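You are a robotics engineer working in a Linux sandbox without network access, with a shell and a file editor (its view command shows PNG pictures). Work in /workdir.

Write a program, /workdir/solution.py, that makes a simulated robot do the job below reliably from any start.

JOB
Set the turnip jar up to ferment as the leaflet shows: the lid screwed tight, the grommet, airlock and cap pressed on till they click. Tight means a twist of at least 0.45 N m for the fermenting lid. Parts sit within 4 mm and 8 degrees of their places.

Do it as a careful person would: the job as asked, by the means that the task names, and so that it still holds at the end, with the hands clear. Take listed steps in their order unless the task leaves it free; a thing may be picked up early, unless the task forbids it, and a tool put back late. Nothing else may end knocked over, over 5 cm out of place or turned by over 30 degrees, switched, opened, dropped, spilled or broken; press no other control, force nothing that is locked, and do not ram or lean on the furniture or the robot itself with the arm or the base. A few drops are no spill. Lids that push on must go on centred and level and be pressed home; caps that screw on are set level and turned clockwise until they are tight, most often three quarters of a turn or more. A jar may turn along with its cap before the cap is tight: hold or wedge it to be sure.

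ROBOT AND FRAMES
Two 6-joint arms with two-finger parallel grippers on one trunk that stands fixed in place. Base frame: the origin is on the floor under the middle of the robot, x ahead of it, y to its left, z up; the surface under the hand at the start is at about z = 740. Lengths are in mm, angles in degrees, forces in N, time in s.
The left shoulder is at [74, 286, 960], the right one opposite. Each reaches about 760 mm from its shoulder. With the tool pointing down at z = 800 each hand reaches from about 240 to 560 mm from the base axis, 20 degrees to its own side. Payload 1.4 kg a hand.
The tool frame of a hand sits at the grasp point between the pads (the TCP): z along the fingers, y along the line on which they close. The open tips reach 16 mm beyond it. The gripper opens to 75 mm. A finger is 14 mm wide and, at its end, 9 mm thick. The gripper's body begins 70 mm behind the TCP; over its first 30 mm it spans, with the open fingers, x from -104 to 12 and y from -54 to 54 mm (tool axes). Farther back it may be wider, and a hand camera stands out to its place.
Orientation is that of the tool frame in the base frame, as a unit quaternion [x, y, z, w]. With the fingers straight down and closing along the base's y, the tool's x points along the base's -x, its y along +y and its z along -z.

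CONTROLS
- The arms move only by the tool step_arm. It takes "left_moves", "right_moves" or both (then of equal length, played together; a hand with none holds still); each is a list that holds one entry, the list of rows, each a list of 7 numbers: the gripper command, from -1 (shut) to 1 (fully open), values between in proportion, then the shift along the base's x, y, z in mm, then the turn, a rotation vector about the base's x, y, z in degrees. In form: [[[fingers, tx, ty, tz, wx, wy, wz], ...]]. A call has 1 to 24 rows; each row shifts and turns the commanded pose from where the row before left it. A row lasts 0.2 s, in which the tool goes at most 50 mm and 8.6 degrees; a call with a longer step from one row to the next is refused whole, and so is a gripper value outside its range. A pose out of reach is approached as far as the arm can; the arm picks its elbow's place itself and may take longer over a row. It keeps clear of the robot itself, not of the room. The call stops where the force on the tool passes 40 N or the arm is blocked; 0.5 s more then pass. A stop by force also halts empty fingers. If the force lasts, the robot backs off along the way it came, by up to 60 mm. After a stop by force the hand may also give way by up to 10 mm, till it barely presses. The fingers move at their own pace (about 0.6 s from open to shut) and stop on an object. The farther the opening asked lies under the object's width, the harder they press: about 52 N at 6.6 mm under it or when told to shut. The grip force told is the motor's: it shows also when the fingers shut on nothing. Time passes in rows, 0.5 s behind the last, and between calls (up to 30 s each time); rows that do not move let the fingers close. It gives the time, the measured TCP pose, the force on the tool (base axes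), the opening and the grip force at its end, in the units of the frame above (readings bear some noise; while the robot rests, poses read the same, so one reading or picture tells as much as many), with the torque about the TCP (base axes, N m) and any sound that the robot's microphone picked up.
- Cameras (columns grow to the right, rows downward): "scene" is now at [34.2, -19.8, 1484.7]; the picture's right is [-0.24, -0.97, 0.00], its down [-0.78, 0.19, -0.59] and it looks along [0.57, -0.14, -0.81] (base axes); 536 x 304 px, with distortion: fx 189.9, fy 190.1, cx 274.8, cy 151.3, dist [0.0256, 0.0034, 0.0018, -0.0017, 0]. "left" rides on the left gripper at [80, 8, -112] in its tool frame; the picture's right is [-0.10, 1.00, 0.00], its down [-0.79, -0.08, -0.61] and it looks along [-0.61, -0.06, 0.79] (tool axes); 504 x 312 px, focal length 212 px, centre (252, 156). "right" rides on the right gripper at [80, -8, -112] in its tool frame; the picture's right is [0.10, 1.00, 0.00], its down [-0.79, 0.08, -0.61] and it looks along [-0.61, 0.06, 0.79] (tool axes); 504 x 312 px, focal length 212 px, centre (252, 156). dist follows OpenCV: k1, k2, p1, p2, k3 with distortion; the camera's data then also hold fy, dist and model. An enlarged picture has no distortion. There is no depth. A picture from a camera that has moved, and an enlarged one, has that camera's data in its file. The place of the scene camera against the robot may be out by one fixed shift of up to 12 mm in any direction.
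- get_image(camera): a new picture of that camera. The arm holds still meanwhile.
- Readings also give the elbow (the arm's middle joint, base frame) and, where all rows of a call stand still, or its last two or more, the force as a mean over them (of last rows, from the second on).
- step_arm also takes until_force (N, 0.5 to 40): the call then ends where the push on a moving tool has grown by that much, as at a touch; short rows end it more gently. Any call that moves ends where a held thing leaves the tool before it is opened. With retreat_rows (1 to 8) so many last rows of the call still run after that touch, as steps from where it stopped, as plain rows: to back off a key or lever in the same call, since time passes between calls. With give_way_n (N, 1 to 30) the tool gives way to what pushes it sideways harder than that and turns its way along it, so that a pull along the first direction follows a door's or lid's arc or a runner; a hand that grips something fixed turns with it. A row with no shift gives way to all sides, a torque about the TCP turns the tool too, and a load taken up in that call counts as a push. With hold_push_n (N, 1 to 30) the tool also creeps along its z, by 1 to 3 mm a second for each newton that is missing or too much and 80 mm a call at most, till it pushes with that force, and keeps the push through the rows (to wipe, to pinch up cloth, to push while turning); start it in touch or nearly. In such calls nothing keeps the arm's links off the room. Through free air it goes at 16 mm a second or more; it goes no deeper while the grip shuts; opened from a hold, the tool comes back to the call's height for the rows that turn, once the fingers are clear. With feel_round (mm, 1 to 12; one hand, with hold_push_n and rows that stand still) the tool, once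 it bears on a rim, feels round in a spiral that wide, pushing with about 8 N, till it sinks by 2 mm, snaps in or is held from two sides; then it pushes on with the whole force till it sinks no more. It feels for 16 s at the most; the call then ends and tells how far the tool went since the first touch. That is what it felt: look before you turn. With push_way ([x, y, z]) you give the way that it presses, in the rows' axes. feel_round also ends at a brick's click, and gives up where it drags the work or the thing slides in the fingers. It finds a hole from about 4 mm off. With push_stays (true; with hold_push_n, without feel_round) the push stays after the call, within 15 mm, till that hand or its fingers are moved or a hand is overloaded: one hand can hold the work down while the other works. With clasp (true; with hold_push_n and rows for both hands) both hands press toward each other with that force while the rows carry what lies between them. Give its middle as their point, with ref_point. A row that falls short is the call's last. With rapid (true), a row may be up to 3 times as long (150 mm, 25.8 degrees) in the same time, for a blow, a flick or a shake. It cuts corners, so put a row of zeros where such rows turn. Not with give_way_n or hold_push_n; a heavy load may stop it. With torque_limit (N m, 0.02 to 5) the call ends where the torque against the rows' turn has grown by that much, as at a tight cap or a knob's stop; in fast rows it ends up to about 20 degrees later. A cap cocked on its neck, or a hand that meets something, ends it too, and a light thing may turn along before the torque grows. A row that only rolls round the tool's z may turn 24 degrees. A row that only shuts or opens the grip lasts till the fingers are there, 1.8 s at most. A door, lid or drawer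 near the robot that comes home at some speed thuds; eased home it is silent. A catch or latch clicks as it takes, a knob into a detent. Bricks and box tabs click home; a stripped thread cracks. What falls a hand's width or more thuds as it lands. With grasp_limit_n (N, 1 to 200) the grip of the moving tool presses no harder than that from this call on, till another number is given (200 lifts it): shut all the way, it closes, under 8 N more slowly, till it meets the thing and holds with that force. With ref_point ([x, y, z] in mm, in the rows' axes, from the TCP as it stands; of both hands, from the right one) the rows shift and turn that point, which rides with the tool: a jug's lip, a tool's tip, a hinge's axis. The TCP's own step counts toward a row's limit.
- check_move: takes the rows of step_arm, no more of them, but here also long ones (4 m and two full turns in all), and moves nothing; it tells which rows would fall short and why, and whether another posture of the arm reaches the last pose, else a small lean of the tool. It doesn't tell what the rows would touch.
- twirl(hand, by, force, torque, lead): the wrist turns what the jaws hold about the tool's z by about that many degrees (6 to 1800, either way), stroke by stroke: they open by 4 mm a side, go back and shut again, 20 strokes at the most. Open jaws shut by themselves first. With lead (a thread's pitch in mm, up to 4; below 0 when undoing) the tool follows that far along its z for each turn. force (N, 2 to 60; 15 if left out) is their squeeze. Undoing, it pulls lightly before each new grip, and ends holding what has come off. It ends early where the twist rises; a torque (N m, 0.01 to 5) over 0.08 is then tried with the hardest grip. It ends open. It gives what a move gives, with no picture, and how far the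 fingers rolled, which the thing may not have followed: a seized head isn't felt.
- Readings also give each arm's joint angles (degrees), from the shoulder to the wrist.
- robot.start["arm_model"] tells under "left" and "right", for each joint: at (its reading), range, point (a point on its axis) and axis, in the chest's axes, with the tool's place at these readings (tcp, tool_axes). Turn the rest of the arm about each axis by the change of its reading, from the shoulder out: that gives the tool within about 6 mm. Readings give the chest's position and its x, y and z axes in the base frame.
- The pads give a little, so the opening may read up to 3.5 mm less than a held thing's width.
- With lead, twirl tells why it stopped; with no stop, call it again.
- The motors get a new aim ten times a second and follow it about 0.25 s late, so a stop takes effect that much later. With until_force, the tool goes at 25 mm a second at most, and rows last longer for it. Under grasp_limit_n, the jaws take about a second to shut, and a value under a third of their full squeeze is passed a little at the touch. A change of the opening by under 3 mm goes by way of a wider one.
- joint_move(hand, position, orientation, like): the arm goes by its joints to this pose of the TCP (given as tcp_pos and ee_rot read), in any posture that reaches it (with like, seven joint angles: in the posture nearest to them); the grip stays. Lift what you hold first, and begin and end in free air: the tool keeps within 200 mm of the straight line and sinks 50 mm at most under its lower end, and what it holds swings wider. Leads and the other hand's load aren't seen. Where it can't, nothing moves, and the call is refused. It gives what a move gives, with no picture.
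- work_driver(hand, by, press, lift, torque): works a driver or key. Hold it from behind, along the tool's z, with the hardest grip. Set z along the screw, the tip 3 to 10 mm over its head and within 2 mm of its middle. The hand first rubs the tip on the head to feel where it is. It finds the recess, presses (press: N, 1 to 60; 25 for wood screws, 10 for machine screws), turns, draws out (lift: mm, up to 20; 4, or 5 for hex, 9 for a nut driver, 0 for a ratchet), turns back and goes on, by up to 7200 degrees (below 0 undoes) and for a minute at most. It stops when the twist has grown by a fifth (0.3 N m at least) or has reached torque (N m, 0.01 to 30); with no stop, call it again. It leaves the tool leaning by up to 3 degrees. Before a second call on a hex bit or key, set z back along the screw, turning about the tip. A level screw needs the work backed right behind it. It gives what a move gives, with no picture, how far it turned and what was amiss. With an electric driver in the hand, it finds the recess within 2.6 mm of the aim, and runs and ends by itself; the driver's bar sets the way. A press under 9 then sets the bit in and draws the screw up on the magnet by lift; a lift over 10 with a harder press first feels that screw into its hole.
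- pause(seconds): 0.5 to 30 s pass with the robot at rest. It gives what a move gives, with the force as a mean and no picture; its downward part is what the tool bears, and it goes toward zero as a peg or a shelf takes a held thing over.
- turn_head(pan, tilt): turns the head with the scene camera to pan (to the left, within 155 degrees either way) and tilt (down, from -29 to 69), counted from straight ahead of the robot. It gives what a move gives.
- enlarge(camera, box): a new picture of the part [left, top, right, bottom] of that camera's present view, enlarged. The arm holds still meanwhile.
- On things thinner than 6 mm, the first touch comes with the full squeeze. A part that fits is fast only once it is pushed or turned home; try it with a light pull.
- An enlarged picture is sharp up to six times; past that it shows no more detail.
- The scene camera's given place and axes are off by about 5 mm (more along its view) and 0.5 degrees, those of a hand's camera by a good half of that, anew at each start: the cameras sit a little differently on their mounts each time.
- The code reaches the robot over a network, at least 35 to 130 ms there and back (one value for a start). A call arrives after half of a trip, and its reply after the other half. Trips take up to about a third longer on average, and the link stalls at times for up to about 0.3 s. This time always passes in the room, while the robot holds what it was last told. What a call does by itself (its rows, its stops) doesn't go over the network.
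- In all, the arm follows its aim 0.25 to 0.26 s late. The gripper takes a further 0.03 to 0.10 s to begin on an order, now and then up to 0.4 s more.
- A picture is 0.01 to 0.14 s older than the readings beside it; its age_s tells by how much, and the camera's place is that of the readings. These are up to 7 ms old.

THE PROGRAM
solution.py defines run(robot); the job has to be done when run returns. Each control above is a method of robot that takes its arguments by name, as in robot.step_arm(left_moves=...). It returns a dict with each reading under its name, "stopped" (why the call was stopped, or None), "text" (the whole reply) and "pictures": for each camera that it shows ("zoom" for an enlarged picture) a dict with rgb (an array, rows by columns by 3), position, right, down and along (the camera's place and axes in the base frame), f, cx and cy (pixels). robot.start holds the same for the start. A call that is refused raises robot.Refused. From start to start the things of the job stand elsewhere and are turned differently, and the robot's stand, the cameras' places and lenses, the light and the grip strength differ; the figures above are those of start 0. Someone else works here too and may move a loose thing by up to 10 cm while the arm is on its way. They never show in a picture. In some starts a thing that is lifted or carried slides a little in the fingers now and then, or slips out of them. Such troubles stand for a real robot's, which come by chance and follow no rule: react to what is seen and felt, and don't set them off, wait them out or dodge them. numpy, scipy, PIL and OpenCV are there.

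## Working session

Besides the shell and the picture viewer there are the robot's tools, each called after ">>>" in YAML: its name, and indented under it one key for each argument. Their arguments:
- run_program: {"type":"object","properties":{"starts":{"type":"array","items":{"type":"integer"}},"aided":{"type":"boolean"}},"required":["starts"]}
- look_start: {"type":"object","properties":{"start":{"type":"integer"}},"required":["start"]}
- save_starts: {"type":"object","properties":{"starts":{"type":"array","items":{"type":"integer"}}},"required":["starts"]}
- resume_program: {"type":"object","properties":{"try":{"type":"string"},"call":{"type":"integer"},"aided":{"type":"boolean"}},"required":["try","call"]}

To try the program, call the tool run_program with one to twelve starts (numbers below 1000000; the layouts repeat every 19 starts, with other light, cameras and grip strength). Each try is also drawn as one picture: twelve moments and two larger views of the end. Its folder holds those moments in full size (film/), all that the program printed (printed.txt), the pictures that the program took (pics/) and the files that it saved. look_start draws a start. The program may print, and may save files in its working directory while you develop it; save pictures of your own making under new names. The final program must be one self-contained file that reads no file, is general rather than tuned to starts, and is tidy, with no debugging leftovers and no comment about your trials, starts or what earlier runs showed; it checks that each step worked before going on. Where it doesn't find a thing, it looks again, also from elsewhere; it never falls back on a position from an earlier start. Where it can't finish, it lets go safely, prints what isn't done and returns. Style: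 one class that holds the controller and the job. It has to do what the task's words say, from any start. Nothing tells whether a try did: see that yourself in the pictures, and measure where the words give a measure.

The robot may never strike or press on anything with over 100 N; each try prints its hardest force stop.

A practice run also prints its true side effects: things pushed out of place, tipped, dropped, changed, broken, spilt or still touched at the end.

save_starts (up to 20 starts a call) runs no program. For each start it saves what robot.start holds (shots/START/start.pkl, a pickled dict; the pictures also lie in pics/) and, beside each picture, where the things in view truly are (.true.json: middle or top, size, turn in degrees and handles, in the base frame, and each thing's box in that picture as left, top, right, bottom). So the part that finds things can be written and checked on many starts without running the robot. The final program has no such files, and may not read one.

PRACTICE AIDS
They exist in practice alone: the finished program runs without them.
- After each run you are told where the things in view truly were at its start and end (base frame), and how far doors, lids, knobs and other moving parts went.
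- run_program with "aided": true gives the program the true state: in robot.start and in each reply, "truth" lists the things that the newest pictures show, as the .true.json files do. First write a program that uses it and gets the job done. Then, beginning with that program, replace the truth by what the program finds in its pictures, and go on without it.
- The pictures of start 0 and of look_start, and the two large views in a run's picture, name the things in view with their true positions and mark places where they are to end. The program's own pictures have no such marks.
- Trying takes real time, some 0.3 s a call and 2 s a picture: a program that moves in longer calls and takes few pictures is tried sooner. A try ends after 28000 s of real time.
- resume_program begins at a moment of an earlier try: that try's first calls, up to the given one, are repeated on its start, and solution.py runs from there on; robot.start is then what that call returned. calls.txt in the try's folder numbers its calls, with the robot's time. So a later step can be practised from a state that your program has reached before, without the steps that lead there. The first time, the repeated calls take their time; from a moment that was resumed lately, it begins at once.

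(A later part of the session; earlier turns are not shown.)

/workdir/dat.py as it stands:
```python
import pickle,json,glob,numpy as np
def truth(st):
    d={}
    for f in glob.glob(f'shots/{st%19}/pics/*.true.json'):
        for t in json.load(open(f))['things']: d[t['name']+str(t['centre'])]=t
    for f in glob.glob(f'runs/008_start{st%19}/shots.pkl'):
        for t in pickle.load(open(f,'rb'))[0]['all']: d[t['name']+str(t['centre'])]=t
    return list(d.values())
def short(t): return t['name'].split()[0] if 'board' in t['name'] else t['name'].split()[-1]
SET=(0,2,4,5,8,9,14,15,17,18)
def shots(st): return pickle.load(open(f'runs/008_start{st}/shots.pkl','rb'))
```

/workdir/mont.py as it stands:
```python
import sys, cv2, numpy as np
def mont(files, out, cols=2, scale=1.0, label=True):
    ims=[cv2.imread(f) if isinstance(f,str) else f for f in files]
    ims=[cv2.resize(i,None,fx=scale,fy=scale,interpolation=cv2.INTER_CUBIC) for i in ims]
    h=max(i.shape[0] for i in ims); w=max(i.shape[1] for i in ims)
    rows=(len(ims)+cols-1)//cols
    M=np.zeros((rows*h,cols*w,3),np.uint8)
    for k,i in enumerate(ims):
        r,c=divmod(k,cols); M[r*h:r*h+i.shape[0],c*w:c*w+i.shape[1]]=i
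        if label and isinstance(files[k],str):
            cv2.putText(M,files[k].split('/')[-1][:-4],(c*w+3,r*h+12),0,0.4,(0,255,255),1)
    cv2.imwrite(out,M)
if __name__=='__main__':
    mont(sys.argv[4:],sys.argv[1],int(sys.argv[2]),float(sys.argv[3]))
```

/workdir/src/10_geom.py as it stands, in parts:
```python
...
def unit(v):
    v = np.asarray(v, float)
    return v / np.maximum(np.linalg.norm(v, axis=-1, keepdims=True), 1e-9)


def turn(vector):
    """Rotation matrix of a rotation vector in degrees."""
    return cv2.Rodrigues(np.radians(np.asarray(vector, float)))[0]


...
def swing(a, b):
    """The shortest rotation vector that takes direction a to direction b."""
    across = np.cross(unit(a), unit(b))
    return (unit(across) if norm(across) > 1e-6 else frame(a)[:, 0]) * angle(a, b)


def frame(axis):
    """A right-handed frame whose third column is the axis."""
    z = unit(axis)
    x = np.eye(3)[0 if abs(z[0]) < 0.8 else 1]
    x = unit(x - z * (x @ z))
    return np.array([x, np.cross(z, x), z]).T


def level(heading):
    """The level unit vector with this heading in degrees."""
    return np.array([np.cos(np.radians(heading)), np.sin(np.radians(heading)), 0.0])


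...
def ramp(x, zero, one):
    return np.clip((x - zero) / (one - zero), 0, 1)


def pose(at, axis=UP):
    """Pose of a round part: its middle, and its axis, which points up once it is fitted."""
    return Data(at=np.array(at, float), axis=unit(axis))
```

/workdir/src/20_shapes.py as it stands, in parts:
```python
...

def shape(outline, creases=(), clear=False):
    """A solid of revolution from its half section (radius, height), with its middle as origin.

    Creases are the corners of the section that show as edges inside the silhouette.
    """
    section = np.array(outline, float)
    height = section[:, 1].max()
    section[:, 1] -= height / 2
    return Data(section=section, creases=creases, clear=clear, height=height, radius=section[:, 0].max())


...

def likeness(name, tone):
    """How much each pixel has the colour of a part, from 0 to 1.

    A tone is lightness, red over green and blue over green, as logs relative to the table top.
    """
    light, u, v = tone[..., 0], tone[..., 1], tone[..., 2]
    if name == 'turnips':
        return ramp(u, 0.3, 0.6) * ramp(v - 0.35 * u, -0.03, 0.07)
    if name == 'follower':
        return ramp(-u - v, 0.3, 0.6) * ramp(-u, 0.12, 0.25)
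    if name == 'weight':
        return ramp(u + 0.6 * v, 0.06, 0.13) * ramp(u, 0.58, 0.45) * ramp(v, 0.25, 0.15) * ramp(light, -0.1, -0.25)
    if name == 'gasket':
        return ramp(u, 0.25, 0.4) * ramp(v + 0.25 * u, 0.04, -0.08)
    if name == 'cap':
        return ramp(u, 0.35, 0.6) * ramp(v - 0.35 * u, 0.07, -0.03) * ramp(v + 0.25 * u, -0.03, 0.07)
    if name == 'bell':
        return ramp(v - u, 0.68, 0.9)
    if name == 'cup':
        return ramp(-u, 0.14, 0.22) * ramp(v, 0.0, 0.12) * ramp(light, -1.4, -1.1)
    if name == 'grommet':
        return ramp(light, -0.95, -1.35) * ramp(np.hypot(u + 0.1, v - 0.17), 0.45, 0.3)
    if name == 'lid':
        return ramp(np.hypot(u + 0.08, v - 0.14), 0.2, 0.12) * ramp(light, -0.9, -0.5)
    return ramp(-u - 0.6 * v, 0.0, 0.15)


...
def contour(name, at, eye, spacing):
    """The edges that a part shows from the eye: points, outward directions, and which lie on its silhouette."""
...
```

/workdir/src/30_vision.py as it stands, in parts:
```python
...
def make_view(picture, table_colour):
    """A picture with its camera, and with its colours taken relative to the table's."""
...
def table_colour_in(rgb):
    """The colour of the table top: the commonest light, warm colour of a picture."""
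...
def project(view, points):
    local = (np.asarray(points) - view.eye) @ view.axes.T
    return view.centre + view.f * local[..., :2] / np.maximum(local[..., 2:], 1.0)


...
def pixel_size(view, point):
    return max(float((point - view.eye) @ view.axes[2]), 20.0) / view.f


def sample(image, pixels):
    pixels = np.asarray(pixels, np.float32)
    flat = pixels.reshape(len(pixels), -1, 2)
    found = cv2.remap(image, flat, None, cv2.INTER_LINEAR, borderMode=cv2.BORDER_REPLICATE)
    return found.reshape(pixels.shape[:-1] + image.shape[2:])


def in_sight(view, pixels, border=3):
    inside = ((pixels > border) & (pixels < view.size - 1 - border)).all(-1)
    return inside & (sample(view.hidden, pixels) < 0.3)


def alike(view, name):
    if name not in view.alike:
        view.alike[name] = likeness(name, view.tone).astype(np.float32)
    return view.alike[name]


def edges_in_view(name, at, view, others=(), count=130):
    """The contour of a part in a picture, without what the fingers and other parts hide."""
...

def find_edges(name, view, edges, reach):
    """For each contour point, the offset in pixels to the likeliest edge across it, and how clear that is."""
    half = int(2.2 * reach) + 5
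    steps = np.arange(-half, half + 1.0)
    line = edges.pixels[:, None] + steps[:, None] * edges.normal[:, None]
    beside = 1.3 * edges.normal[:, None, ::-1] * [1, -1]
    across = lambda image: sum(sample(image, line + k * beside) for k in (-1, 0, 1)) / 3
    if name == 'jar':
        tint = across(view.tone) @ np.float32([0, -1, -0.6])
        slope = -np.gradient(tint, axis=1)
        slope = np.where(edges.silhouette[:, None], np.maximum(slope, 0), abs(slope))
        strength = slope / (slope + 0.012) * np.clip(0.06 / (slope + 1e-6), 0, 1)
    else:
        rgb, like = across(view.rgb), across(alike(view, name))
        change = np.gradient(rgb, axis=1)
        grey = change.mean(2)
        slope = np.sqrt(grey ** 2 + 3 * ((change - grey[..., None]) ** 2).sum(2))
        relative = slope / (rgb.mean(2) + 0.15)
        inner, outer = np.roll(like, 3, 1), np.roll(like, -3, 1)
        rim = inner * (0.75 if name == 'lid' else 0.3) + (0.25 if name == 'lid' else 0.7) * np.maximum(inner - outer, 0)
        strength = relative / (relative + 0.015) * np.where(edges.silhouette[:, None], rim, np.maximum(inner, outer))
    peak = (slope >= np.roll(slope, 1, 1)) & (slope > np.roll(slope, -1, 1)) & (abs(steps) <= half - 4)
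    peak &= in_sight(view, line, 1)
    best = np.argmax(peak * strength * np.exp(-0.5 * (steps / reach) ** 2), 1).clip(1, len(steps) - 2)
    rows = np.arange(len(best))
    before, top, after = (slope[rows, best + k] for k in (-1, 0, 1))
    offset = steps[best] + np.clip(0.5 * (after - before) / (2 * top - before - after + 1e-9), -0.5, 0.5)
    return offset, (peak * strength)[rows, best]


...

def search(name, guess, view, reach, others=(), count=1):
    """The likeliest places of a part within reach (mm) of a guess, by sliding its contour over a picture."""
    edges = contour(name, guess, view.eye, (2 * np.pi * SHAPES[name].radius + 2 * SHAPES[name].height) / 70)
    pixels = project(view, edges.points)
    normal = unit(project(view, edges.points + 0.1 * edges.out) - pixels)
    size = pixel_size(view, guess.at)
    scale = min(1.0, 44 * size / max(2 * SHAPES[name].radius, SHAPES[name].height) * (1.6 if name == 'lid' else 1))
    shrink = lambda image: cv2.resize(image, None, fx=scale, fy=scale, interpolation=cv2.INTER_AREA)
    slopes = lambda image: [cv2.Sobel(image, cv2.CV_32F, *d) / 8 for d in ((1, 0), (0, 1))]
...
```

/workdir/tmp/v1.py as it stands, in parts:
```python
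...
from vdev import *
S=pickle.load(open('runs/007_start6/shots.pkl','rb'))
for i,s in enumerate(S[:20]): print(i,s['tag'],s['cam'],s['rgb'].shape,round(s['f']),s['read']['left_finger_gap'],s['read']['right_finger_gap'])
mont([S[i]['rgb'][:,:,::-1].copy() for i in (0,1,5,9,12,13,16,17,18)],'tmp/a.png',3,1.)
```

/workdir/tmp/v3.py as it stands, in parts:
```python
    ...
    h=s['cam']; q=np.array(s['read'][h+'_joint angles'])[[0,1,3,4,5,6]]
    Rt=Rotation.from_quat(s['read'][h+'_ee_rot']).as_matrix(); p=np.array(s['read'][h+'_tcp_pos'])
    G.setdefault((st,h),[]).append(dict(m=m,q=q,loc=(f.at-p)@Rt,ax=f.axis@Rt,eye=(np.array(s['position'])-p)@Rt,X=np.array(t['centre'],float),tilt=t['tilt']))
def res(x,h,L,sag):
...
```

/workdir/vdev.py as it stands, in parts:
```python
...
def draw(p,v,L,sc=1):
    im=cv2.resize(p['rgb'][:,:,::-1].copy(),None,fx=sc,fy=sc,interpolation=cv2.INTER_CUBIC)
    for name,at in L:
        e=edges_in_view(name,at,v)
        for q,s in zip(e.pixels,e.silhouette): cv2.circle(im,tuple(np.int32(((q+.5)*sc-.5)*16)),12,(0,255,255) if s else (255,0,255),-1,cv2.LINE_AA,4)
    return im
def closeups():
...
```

View /workdir/tmp/a.png

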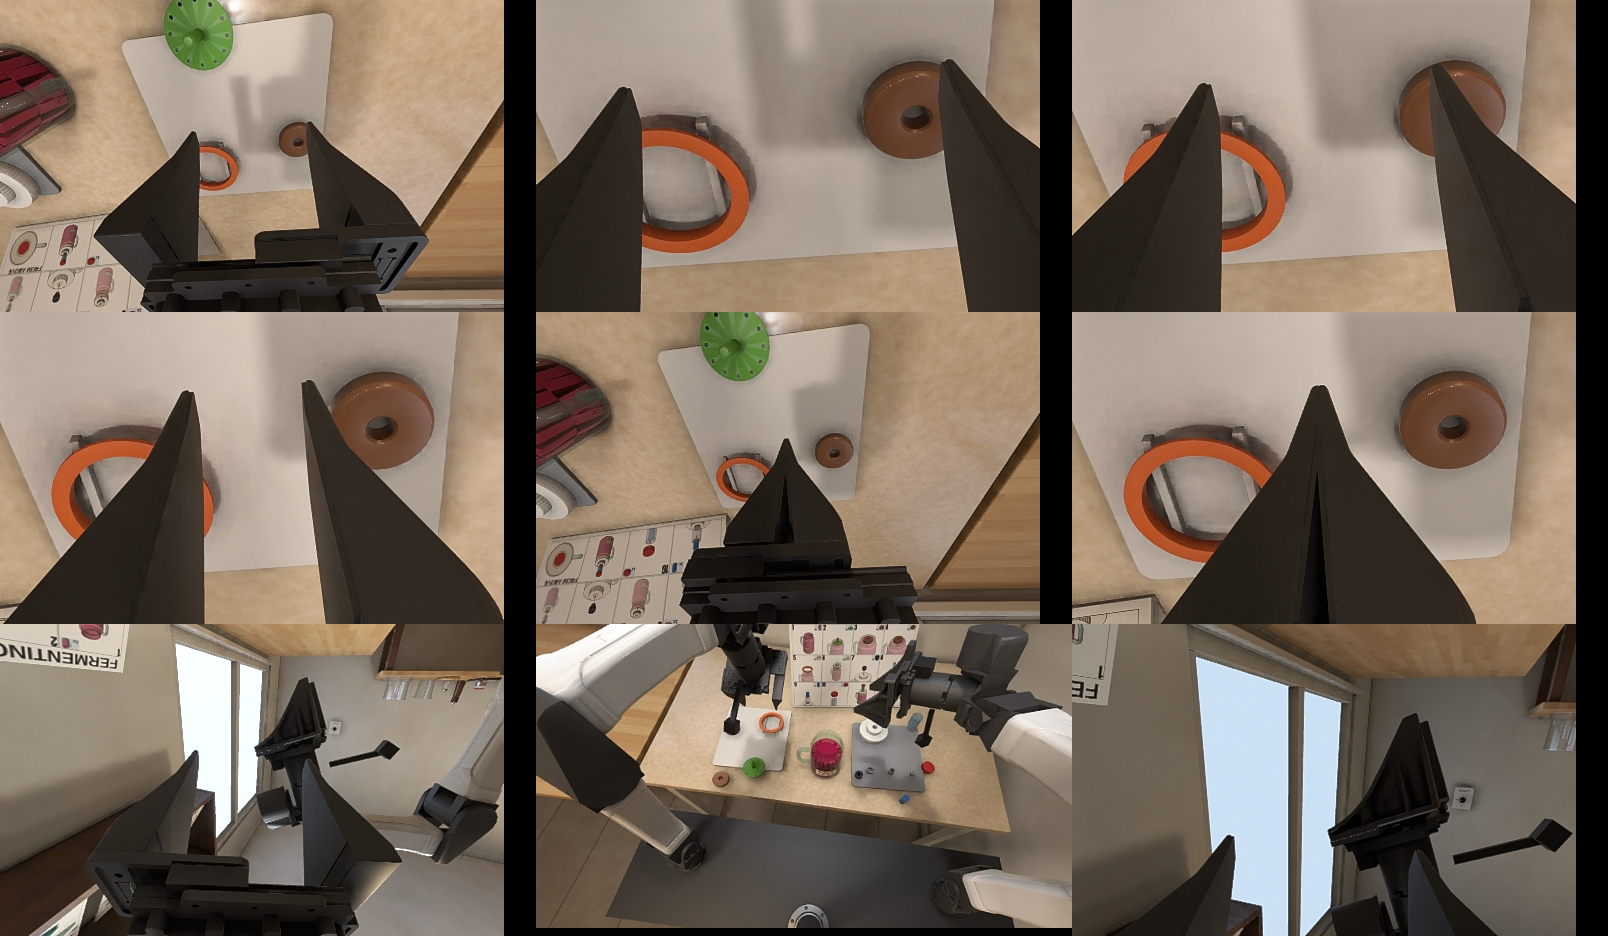

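```bash
cd /workdir && cat > tmp/f1.py <<'E'
import sys; sys.path.insert(0,'/workdir')
from vdev import *
from scipy.optimize import least_squares
from scipy.ndimage import map_coordinates
P=[]
def add(key,s,gap):
    h=s['cam']; Rt=Rotation.from_quat(s['read'][h+'_ee_rot']).as_matrix(); p=np.array(s['read'][h+'_tcp_pos'])
    g=s['rgb'].astype(np.float32).max(2); thr=0.5*(np.percentile(g,3)+np.percentile(g,75))*0.8
    m=(cv2.GaussianBlur(g,(0,0),0.7)<thr).astype(np.uint8)
    sd=cv2.distanceTransform(1-m,cv2.DIST_L2,5)-cv2.distanceTransform(m,cv2.DIST_L2,5); sd-=0.5*np.sign(sd)
    P.append(dict(key=key,gap=gap,eye=(np.array(s['position'])-p)@Rt,ax=np.array([s['right'],s['down'],s['along']])@Rt,f=s['f'],c=np.array([s['cx'],s['cy']])-.5,sd=sd,rgb=s['rgb']))
S=pickle.load(open('runs/007_start6/shots.pkl','rb'))
for i in range(16): add((6,S[i]['cam']),S[i],S[i]['read'][S[i]['cam']+'_finger_gap'])
for st in SET:
    S=shots(st)
    for i in (9,10,11,12): add((st,S[i]['cam']),S[i],S[i]['read'][S[i]['cam']+'_finger_gap'])
print(P[0]['eye'],P[2]['eye'])
keys=sorted({p['key'] for p in P})
# nodes: outer (x,y,z), inner far (x,z)
O0=np.array([[2,1.5,16],[4,4,4],[6,8,-10],[9,20,-40],[10,32,-62]],float); I0=np.array([[-2,16],[-6,8],[-14,-6],[-40,-40]],float)
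def unpack(x): return x[:15].reshape(5,3),x[15:23].reshape(4,2),x[23:].reshape(-1,3)
def line(N,n=6): return np.vstack([a+(b-a)*((np.arange(n)+.5)/n)[:,None] for a,b in zip(N,N[1:])])
def pts(O,I,gap):
    I3=np.stack([I[:,0],0*I[:,0],I[:,1]],1); out=[]
    for s in(1,-1):
        L=[line(O),line(np.array([O[0],I3[0]]),2)]+([line(I3)] if gap>40 else [])
        L=np.vstack(L)+[0,gap/2,0]; out.append(L*[1,s,1])
    return np.vstack(out)
def proj(p,X,sh):
    l=(X-p['eye']-sh)@p['ax'].T; return p['c']+p['f']*l[:,:2]/l[:,2:]
def res(x):
    O,I,sh=unpack(x); r=[]
    for p in P:
        u=proj(p,pts(O,I,p['gap']),sh[keys.index(p['key'])]); ok=(u>1).all(1)&(u<[502,310]).all(1)
        r.append(map_coordinates(p['sd'],u.T[::-1],order=1,mode='nearest')*ok)
    r+= [sh.ravel()/2.,sh.mean(0)*20,(O-O0)[:,2]*[0,.5,.5,.5,.5],(I-I0)[:,1]*[0.3,.5,.5,.5]]
    return np.concatenate(r)
x=np.r_[O0.ravel(),I0.ravel(),np.zeros(3*len(keys))]
for fs in(10,3,1):
    x=least_squares(res,x,loss='cauchy',f_scale=fs,diff_step=None,x_scale=1,max_nfev=25,jac=lambda x:np.stack([(res(x+0.1*e)-res(x-0.1*e))/0.2 for e in np.eye(len(x))],1)).x
    print(np.median(abs(res(x))))
O,I,sh=unpack(x); print(O,I,sh.T,sh.std(0),sep='\n')
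ims=[]
for p in [P[i] for i in (0,1,7,9,13,16,17,20,25)]:
    im=p['rgb'][:,:,::-1].copy()
    for u in proj(p,pts(O,I,p['gap']),sh[keys.index(p['key'])]): cv2.circle(im,tuple(np.int32(u*16)),16,(0,255,255),-1,cv2.LINE_AA,4)
    ims.append(im)
mont(ims,'tmp/a.png',3)
E
time python tmp/f1.py
```

```text
[  79.89    8.24 -111.48] [  80.54   -7.66 -111.8 ]
0.48622798919677734
0.4530259072780609
0.4335780441761017
[[  7.9    1.49  10.49]
 [  7.6    2.29   7.52]
 [  7.75   6.26 -15.53]
 [  7.76  15.08 -36.58]
 [  7.85  24.46 -59.77]]
[[  6.79  12.73]
 [ -2.49  15.52]
 [-21.28  -4.56]
 [-35.84 -30.55]]
[[ 2.37  4.51  2.43  2.38  0.88  0.94 -2.99 -1.34 -3.44 -0.06 -0.17  0.35 -3.91 -0.58 -3.08  0.51 -0.92  0.71  0.87 -0.25  1.4  -0.64]
 [-0.35  0.8   0.06  0.46  1.88 -0.95  0.65 -1.3  -0.12 -0.28 -4.07  1.95  0.79 -2.31 -0.05 -3.43  1.59 -1.33 -0.27 -0.8   0.84 -1.19]
 [-1.66 -0.59 -1.22 -7.35 -1.22 -0.81  4.72 -1.16  1.62  0.97  0.17 -0.26  4.46  0.45  1.75  0.28 -1.08  2.32  2.24  0.08 -4.06  0.24]]
[2.04 1.51 2.52]
real	1m37.572s
user	1m42.577s
sys	0m1.085s
```

View /workdir/tmp/a.png

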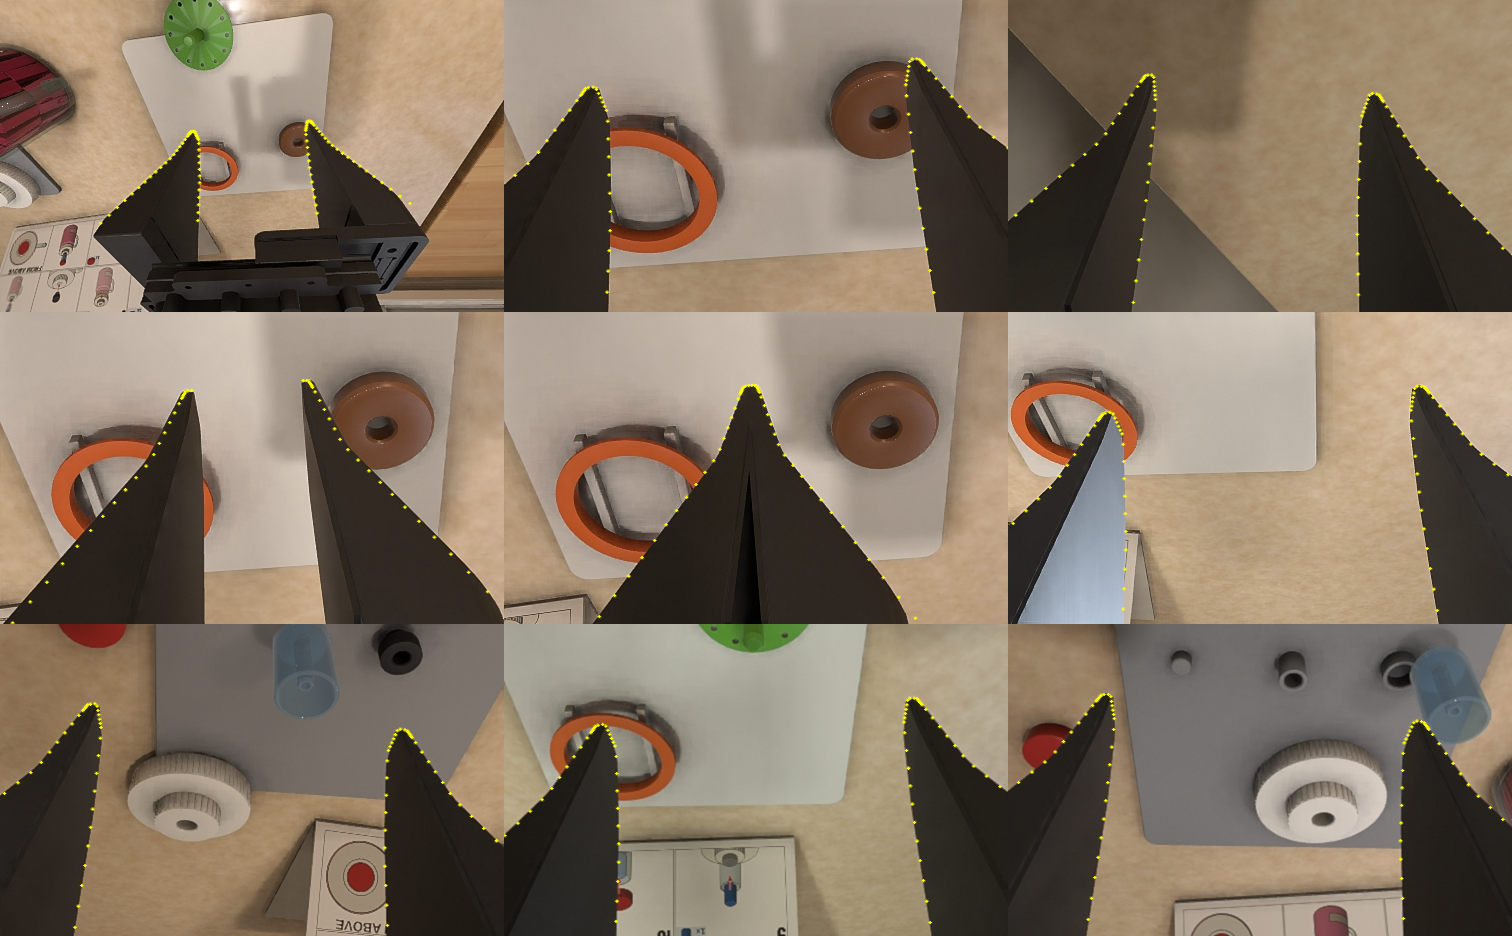

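```bash
cd /workdir
cat > tmp/v1.py <<'E'
import sys; sys.path.insert(0,'/workdir')
from vdev import *
ims=[]
C=[c for c in closeups() if c[1]=='jar']
print(len(C))
for st,m,s,col,t in C[::3][:4]:
    v=make_view(s,col); ims.append(s['rgb'][:,:,::-1].copy())
    tint=v.tone@np.float32([0,-1,-0.6]); ims.append(cv2.cvtColor(np.uint8(np.clip(100+tint*600,0,255)),8))
    ims.append(cv2.cvtColor(np.uint8(255*alike(v,'turnips')),8)); print(t)
mont(ims,'tmp/a.png',3,1.1)
E
python tmp/v1.py
```

```text
25
{'name': 'turnip jar', 'centre': [545.0, -4.0, 815.0], 'size': [147.0, 104.0, 150.0], 'yaw': 78.0, 'tilt': 0, 'foot_top_z': [740.0, 890.0]}
{'name': 'turnip jar', 'centre': [466.0, 28.0, 815.0], 'size': [147.0, 104.0, 150.0], 'yaw': -81.0, 'tilt': 0, 'foot_top_z': [740.0, 890.0]}
{'name': 'turnip jar', 'centre': [345.0, 78.0, 815.0], 'size': [147.0, 104.0, 150.0], 'yaw': 107.0, 'tilt': 0, 'foot_top_z': [740.0, 890.0]}
{'name': 'turnip jar', 'centre': [597.0, 12.0, 815.0], 'size': [147.0, 104.0, 150.0], 'yaw': 0.0, 'tilt': 0, 'foot_top_z': [740.0, 890.0]}
```

View /workdir/tmp/a.png

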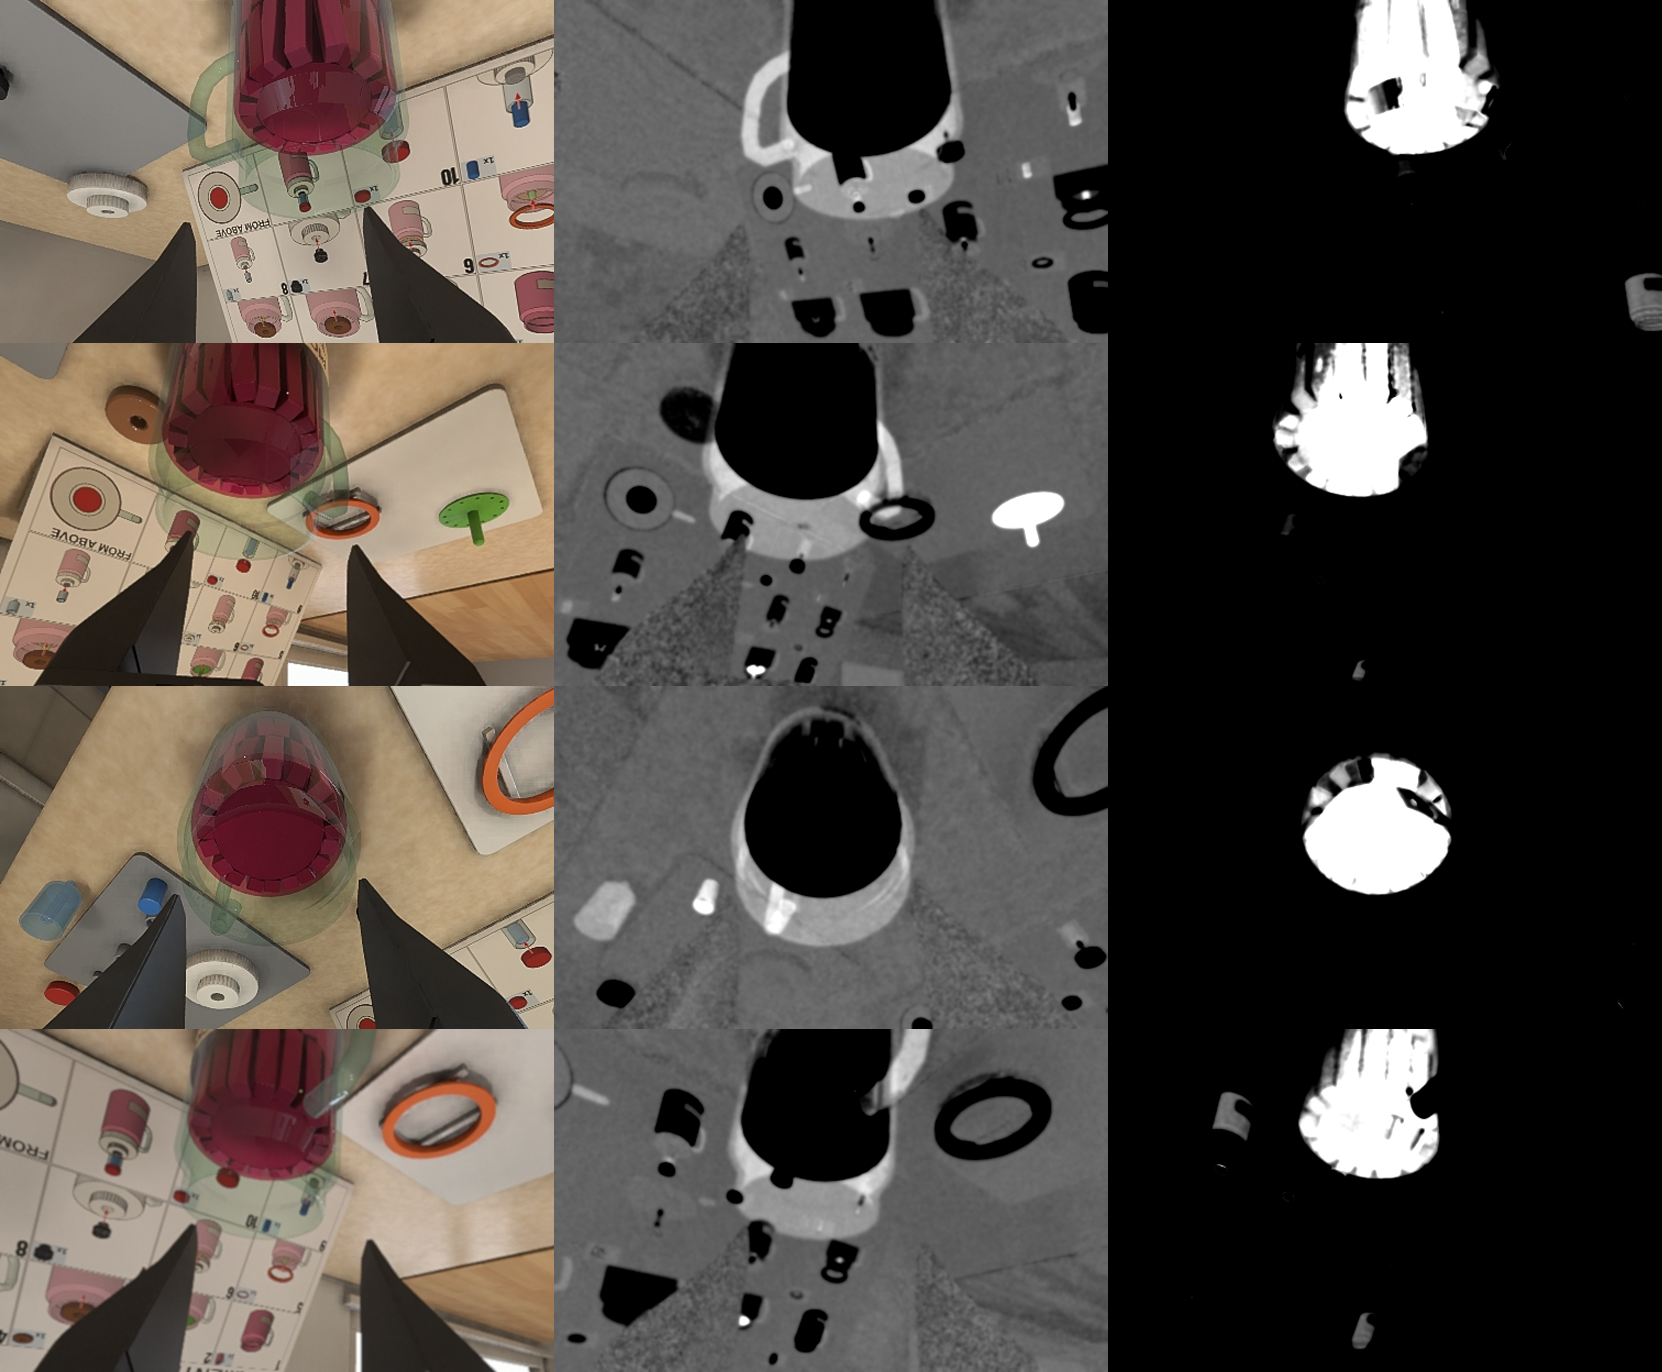

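```bash
cd /workdir && python - <<'E'
import re
s=open('src/20_shapes.py').read()
a=s.index("def shape("); b=s.index("def likeness")
s=s[:a]+'''def shape(outline, creases=(), tint=None):
    """A solid of revolution from its half section (radius, height), with its middle as origin.

    Creases are the corners of the section that show as edges inside the silhouette. A clear part
    has a tint: the mix of tone channels that grows where the part lies in front of something.
    """
    section = np.array(outline, float)
    height = section[:, 1].max()
    section[:, 1] -= height / 2
    return Data(section=section, creases=creases, tint=tint, clear=tint is not None, height=height,
                radius=section[:, 0].max())


SHAPES = {
    'jar': shape([(0, 0), (48, 0), (52, 4), (52, 118), (43, 130), (43, 150), (0, 150)], (), (0, -1, -0.6)),
    'turnips': shape([(0, 0), (48, 0), (48, 95), (0, 95)]),
    'follower': shape([(0, 0), (36.2, 0), (37.5, 1.4), (37.5, 2.4), (6, 4), (6, 44.4), (3.7, 48), (0, 48)]),
    'weight': shape([(8.8, 0), (25.3, 0), (27, 1.7), (27, 12.3), (25.3, 14), (8.8, 14), (7.2, 12.4), (7.2, 1.6)],
                    (3, 6)),
    'gasket': shape([(35, 0), (37.8, 0), (38.4, 7.3), (45, 7.3), (45, 9.8), (35, 9.8)], (4, 5)),
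    'lid': shape([(46, 0), (50, 0), (50, 19.8), (26, 19.8), (26, 35.8), (8.5, 35.8), (8.5, 17), (46, 17)],
                 (0, 1, 2, 3, 4, 5)),
    'grommet': shape([(5, 0), (6.2, 0), (8.2, 2.6), (8.2, 10.7), (13, 10.7), (13, 21.3), (6.2, 21.3), (5.3, 19.5)],
                     (0, 4, 5, 7)),
    'cup': shape([(0, 0), (3.8, 0), (4.8, 2), (4.8, 19), (16, 19), (18, 21), (18, 68), (0, 68)], (6,), (0, -1, -0.4)),
    'bell': shape([(9, 0), (10.5, 0), (10.5, 33), (9.5, 34), (0, 34), (0, 32), (9, 32)], (0, 1, 2)),
    'cap': shape([(19, 0), (21, 0), (21, 13), (20, 14), (0, 14), (0, 12), (19, 12)], (0, 1, 2)),
}

# Height of each part's middle over the jar's foot, once it is in its place.
SEATS = {'jar': 75.0, 'turnips': 51.0, 'follower': 122.0, 'weight': 109.0, 'gasket': 147.5, 'lid': 153.5,
         'grommet': 171.5, 'cup': 197.0, 'bell': 209.0, 'cap': 226.0}


'''+s[b:]
s=s.replace("return ramp(u, 0.3, 0.6) * ramp(v - 0.35 * u, -0.03, 0.07)","return ramp(u, 0.15, 0.4) * ramp(v - 0.2 * u, -0.05, 0.05)")
open('src/20_shapes.py','w').write(s)

s=open('src/30_vision.py').read()
a=s.index("def find_edges"); b=s.index("def search")
s=s[:a]+'''def strips(image, pixels, normal, steps):
    """The picture along short lines across a contour."""
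    line = pixels[:, None] + steps[:, None] * normal[:, None]
    beside = 1.3 * normal[:, None, ::-1] * [1, -1]
    return sum(sample(image, line + k * beside) for k in (-1, 0, 1)) / 3


def best_peaks(slope, strength, steps, reach):
    """Of each line, the place of the strongest nearby peak of the slope, and its strength."""
    peak = (slope >= np.roll(slope, 1, 1)) & (slope > np.roll(slope, -1, 1)) & (abs(steps) <= steps[-1] - 4)
    best = np.argmax(peak * strength * np.exp(-0.5 * (steps / reach) ** 2), 1).clip(1, len(steps) - 2)
    rows = np.arange(len(best))
    before, top, after = (slope[rows, best + k] for k in (-1, 0, 1))
    offset = steps[best] + np.clip(0.5 * (after - before) / (2 * top - before - after + 1e-9), -0.5, 0.5)
    return offset, (peak * strength)[rows, best]


def find_edges(name, view, edges, reach):
    """For each contour point, the offset in pixels to the likeliest edge across it, and how clear that is."""
    half = int(2.2 * reach) + 5
    steps = np.arange(-half, half + 1.0)
    across = lambda image: strips(image, edges.pixels, edges.normal, steps)
    if SHAPES[name].clear:
        slope = -np.gradient(across(view.tone) @ np.float32(SHAPES[name].tint), axis=1)
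        slope = np.where(edges.silhouette[:, None], np.maximum(slope, 0), abs(slope))
        strength = slope / (slope + 0.008) * np.clip(0.07 / (slope + 1e-6), 0, 1) ** 2
    else:
        rgb, like = across(view.rgb), across(alike(view, name))
        change = np.gradient(rgb, axis=1)
        grey = change.mean(2)
        slope = np.sqrt(grey ** 2 + 3 * ((change - grey[..., None]) ** 2).sum(2))
        relative = slope / (rgb.mean(2) + 0.15)
        inner, outer = np.roll(like, 3, 1), np.roll(like, -3, 1)
        plain = 0.75 if name == 'lid' else 0.3
        rim = plain * inner + (1 - plain) * np.maximum(inner - outer, 0)
        strength = relative / (relative + 0.015) * np.where(edges.silhouette[:, None], rim, np.maximum(inner, outer))
    strength = strength * in_sight(view, edges.pixels[:, None] + steps[:, None] * edges.normal[:, None], 1)
    return best_peaks(slope, strength, steps, reach)


def stacked(names, at):
    """Names and poses of parts that sit in their places on one another, from the pose of the first."""
    return [(name, pose(at.at + (SEATS[name] - SEATS[names[0]]) * at.axis, at.axis)) for name in names]


def fit(names, start, views, others=(), slack=4.0, lean=12.0, play=30.0):
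    """Move the model of a part, or of a stack of parts, till its edges lie on those in the pictures.

    The start may be off by slack (mm) in the picture. The axis is held to the start's within about
    lean degrees, and the middle within play (mm; one number, one for each axis, or a covariance).
    """
    names = [names] if isinstance(names, str) else names
    at = pose(start.at, start.axis)
    prior = np.eye(5) / np.radians(lean) ** 2
    prior[:3, :3] = np.linalg.inv(play if np.ndim(play) == 2 else np.eye(3) * np.square(play))
    tilts = frame(start.axis)[:, :2].T
    for share in (1, 1, 0.7, 0.5, 0.35, 0.25, 0.15, 0.1, 0, 0, 0):
        normal, moment, marks, total = prior.copy(), np.zeros(5), [], 0
        members = stacked(names, at)
        for view, (name, member) in itertools.product(views, members):
            edges = edges_in_view(name, member, view, [*others, *(m for m in members if m[1] is not member)])
            total += edges.total
            if len(edges.pixels) < 8:
                continue
            size = pixel_size(view, member.at)
            reach = min(max(share * slack / size, 1.3), 30)
            offset, strength = find_edges(name, view, edges, reach)
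            shifts = [np.tile(e, (len(offset), 1)) for e in np.eye(3)]
            shifts += [np.cross(t, edges.points - at.at) for t in tilts]
            rows = np.stack([((project(view, edges.points + 0.01 * s) - edges.pixels) * edges.normal).sum(1) * 100
                             for s in shifts], 1)
            weight = strength ** 2 / (1 + (offset / (0.6 * reach)) ** 2) / max(0.8 * reach, 1.5) ** 2
            normal += rows.T @ (rows * weight[:, None])
            moment += rows.T @ (offset * weight)
            marks.append(np.minimum(strength / 0.45, 1) * np.exp(-0.5 * (offset / max(1.0, 0.25 / size)) ** 2))
        spread = np.linalg.inv(normal)
        if not marks:
            return Data(at=at.at, axis=at.axis, score=0.0, seen=0.0, evidence=-1.0, spread=spread)
        off = np.append(at.at - start.at, tilts @ np.radians(swing(start.axis, at.axis)))
        step = spread @ (moment - prior @ off)
        at = pose(at.at + step[:3], turn(np.degrees(step[3:] @ tilts)) @ at.axis)
    marks = np.concatenate(marks)
    return Data(at=at.at, axis=at.axis, score=float(marks.mean()), seen=len(marks) / total,
                evidence=float((marks - 0.45).sum()) / 130, spread=spread)


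'''+s[b:]
s+='''

# ---------------------------------------------------------------- the fingers in a hand camera's picture

# Sections of a finger along the tool's z: z, its edges in x, and its thickness.
FINGER = np.array([(15.5, -2.5, 3.0, 1.5), (10.5, -7.2, 7.9, 1.6), (-4.6, -21.3, 7.7, 4.4), (-15.5, -27.5, 7.8, 6.3),
                   (-36.6, -39.0, 7.8, 15.1), (-60.0, -60.0, 7.8, 24.5)])
FINGER_OUTLINE = np.array([(-35.8, 0, -30.6), (-21.3, 0, -4.6), (-2.5, 0, 15.5), (6.8, 0, 12.7), (7.9, 1.5, 10.5),
                           (7.6, 2.3, 7.5), (7.75, 6.3, -15.5), (7.8, 15.1, -36.6)])
BODY_FRONT = np.array([(x, y, z) for x in (-104, 14) for y in (-64, 64) for z in (-60, -85)], float)


def hide_hand(view, gap):
    """Mask the fingers in a view whose camera is given in the tool frame."""
    blocks = [BODY_FRONT]
    for side, k in itertools.product((-1, 1), range(len(FINGER) - 1)):
        blocks.append([(x, side * (gap / 2 + y), z) for z, far, near, thick in FINGER[k:k + 2]
                       for x, y in ((far, 0), (near, 0), (near, thick))])
    for block in blocks:
        hull = cv2.convexHull(np.int32(project(view, np.array(block)).clip(-9000, 9000).round()))
        cv2.fillConvexPoly(view.hidden, hull, 1.0)
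    margin = 2 * int(2 + 0.5 * view.f / 130) + 1
    view.hidden = cv2.dilate(view.hidden, np.ones((margin, margin)))


def camera_shift(views, gaps):
    """How far a hand camera truly sits from its given place, from the fingers' outlines in its pictures."""
    share = (np.arange(8)[:, None, None] + 0.5) / 8
    points = (FINGER_OUTLINE[:-1] + share * np.diff(FINGER_OUTLINE, axis=0)).reshape(-1, 3)
    along = np.tile(np.diff(FINGER_OUTLINE, axis=0), (8, 1))
    shift, hit = np.zeros(3), []
    for reach in (16, 12, 8, 6, 4, 3, 2, 1.5, 1.5):
        normal, moment, hit = np.eye(3) / 3.0 ** 2, -shift / 3.0 ** 2, []
        for (view, gap), side in itertools.product(zip(views, gaps), (-1, 1)):
            edge = (points + [0, gap / 2, 0]) * [1, side, 1] - shift
            pixels = project(view, edge)
            out = unit(project(view, edge + 0.01 * along * [1, side, 1]) - pixels)[:, ::-1] * [-side, side]
            steps = np.arange(-int(2.2 * reach) - 5, int(2.2 * reach) + 6.0)
            rgb = strips(view.rgb, pixels, out, steps)
            slope = np.maximum(np.gradient(rgb[..., 0], axis=1), 0)
            dark = ramp(np.roll(rgb[..., 0], 3, 1), 0.5, 0.3)
            offset, strength = best_peaks(slope, slope / (slope + 0.02) * dark, steps, reach)
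            strength *= in_sight(view, pixels) & ((points[:, 1] > 0) | (gap > 40))
            rows = np.stack([((project(view, edge - 0.01 * e) - pixels) * out).sum(1) * 100 for e in np.eye(3)], 1)
            weight = strength ** 2 / (1 + (offset / (0.6 * reach)) ** 2) / reach ** 2
            normal += rows.T @ (rows * weight[:, None])
            moment += rows.T @ (offset * weight)
            hit += list((abs(offset) < 1.5)[strength > 0.3])
        shift = shift + np.linalg.solve(normal, moment)
    return shift, sum(hit)
'''
open('src/30_vision.py','w').write(s)
s=open('vdev.py').read()
s+='''
def toolview(s,col):
    h=s['cam']; Rt=Rotation.from_quat(s['read'][h+'_ee_rot']).as_matrix(); p=np.array(s['read'][h+'_tcp_pos'])
    v=make_view(s,col); v.eye=(v.eye-p)@Rt; v.axes=v.axes@Rt; return v,p,Rt
_sh={}
def mount(st,h):
    if (st,h) not in _sh:
        S=shots(st) if st!=6 else pickle.load(open('runs/007_start6/shots.pkl','rb'))
        F=[s for s in S if s['tag'] in('fing1','fing-1') and s['cam']==h]; col=table_colour_in(F[0]['rgb'])
        _sh[st,h]=camera_shift([toolview(s,col)[0] for s in F],[s['read'][h+'_finger_gap'] for s in F])
    return _sh[st,h]
def handview(st,s,col):
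    h=s['cam']; v,p,Rt=toolview(s,col); v.eye=v.eye+mount(st,h)[0]; hide_hand(v,s['read'][h+'_finger_gap']); v.eye=p+Rt@v.eye; v.axes=v.axes@Rt.T; return v
'''
open('vdev.py','w').write(s)
E
cat > tmp/v1.py <<'E'
import sys; sys.path.insert(0,'/workdir')
from vdev import *
for st in sorted(SET+(6,)):
    print(st,mount(st,'left'),mount(st,'right'))
ims=[];items=[]
for st,m,s,col,t in [c for c in closeups() if c[1]=='jar']:
    v=handview(st,s,col); c=np.array(t['centre'])+21.5*level(t['yaw'])
    g=pose(c+[0,0,-24]); g=search('turnips',g,v,45)[0]
    f=fit('turnips',g,[v],slack=10,lean=5); j=fit('jar',pose(f.at+24*f.axis,f.axis),[v],slack=6,lean=5)
    print(st,s['cam'],round(f.score,2),round(j.score,2),f.at-c,j.at-f.at,swing(UP,f.axis),swing(UP,j.axis))
    ims.append(draw(s,v,[('turnips',f),('jar',j)])); items.append((v,f,j))
pickle.dump(items,open('tmp/J.pkl','wb'))
mont(ims[:12],'tmp/a.png',3,1.1)
E
python tmp/v1.py
```

```text
0 (array([ 0.92, -4.4 ,  0.66]), np.int64(7)) (array([ 2.28, -3.88,  0.89]), np.int64(3))
2 (array([ 3.42, -2.61,  0.79]), np.int64(8)) (array([ 0.37, -3.69,  0.15]), np.int64(7))
4 (array([ 1.3 , -2.66,  0.63]), np.int64(9)) (array([2.04, 1.38, 0.51]), np.int64(8))
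5 (array([1.76, 0.6 , 0.21]), np.int64(13)) (array([ 3.95, -1.94,  0.57]), np.int64(17))
6 (array([ 2.06,  0.31, -0.27]), np.int64(17)) (array([ 4.88, -1.4 ,  0.81]), np.int64(15))
8 (array([ 0. ,  0.5, -0. ]), np.int64(7)) (array([ 0.49, -2.06,  0.92]), np.int64(8))
9 (array([1.23, 0.76, 0.28]), np.int64(8)) (array([0.22, 2.31, 0.67]), np.int64(10))
14 (array([ 2.17,  0.52, -0.02]), np.int64(18)) (array([0.47, 1.72, 0.27]), np.int64(5))
15 (array([-0.68, -1.49,  0.75]), np.int64(4)) (array([1.55, 2.85, 1.33]), np.int64(12))
17 (array([ 3.04, -1.74,  0.94]), np.int64(10)) (array([ 1.67, -2.85,  0.35]), np.int64(15))
18 (array([-0.24, -3.77,  1.05]), np.int64(6)) (array([4.43, 1.63, 2.  ]), np.int64(4))
0 left 0.68 0.48 [ 20.28 -11.11 -34.91] [-3.35 -3.51 29.79] [ 6.48  1.43 -0.  ] [ 6.73  3.34 -0.  ]
0 right 0.58 0.75 [ 21.88   4.75 -36.31] [-13.19 -10.21  34.87] [-2.39  1.84  0.  ] [ 0.36  0.97 -0.  ]
2 left 0.42 0.8 [  8.83 -13.07 -31.74] [-7.47  7.61 32.62] [ 1.56 -2.4   0.  ] [ 0.17 -0.99  0.  ]
2 right 0.62 0.64 [ 17.54   1.19 -35.28] [-6.82 -2.34 31.07] [ 0.28 -1.65  0.  ] [-0.69  0.14  0.  ]
4 left 0.64 0.78 [ 14.7  -31.84 -13.51] [-7.09  7.92 29.94] [-0.39  0.04  0.  ] [-2.58 -2.23  0.  ]
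4 right 0.58 0.79 [  8.26   8.48 -19.88] [-1.46  0.04 25.92] [-0.86 -2.51  0.  ] [-0.55 -3.7   0.  ]
5 left 0.39 0.22 [ 16.43 -38.02 -23.83] [-7.77  8.   25.95] [-14.35 -13.28   0.  ] [-14.25 -12.5    0.  ]
5 right 0.3 0.21 [ 4.55 -3.25 -4.33] [ 0.42  2.74 15.71] [ 3.39 -0.79  0.  ] [ 3.88  3.68 -0.  ]
8 left 0.41 0.5 [ 19.67 -19.88 -29.39] [-15.58  10.32  35.25] [ 2.99  1.6  -0.  ] [-1.27  0.59  0.  ]
8 right 0.5 0.58 [ 10.39   4.66 -27.54] [-5.78 -2.29 29.22] [ 0.43  2.36 -0.  ] [ 0.64  1.42 -0.  ]
9 left 0.35 0.34 [ 13.87 -17.43 -33.77] [-6.59  4.38 33.57] [ 3.09 -3.58  0.  ] [ 3.5  -3.24  0.  ]
9 right 0.53 0.76 [ 10.25   0.14 -40.12] [-10.88  -3.15  36.11] [ 1.86 -5.97  0.  ] [-0.84  1.48  0.  ]
14 left 0.63 0.77 [ -0.39  -0.66 -23.17] [-0.33 -0.53 26.04] [ 0.16 -1.2   0.  ] [-1.06 -2.25  0.  ]
14 right 0.55 0.67 [ 10.14  10.47 -31.8 ] [-8.89 -7.12 33.7 ] [ 2.52 -1.39  0.  ] [ 0.88 -0.67  0.  ]
15 left 0.4 0.79 [  4.34 -47.05 -11.09] [-9.12 16.81 32.04] [-2.61  0.26  0.  ] [-5.74 -1.96  0.  ]
15 right 0.52 0.78 [  3.18   5.97 -23.23] [-1.24 -0.35 26.88] [ 0.64 -1.94  0.  ] [ 0.9  -1.61  0.  ]
17 left 0.57 0.5 [ -1.45 -11.7  -40.16] [-7.37 12.88 36.96] [-5.54 -1.21  0.  ] [-5.9  2.3  0. ]
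17 right 0.61 0.69 [  4.8    8.06 -19.95] [-0.73 -0.61 26.04] [ 0.99 -2.24  0.  ] [ 1.95 -3.41  0.  ]
18 left 0.45 0.77 [ 15.83 -24.53 -34.9 ] [-10.2   12.08  36.89] [-0.58 -1.62  0.  ] [-0.32 -2.52  0.  ]
18 right 0.4 0.33 [  9.91  10.   -46.11] [-5.96 -6.69 32.6 ] [ 0.13 -7.16  0.  ] [  3.23 -11.09   0.  ]
6 left 0.44 0.74 [  5.12 -22.92 -12.47] [-2.6   2.03 27.2 ] [-1.82 -3.68  0.  ] [-2.81 -5.02  0.  ]
6 left 0.53 0.84 [ 10.52 -25.2   -6.75] [-8.07  6.43 29.54] [-3.03 -4.89  0.  ] [-2.9  -5.78  0.  ]
6 left 0.58 0.54 [  2.63 -24.21  10.6 ] [-11.14  11.43  19.83] [-3.37 -5.79  0.  ] [-5.24 -8.54  0.  ]
6 left 0.58 0.72 [  7.52 -25.69  -0.56] [-9.29  9.33 27.28] [-0.86 -4.4   0.  ] [-2.71 -5.42  0.  ]
6 left 0.38 0.61 [  5.58 -21.65 -13.65] [-2.95  1.92 27.17] [-2.4  -4.74  0.  ] [-2.9  -5.66  0.  ]
```

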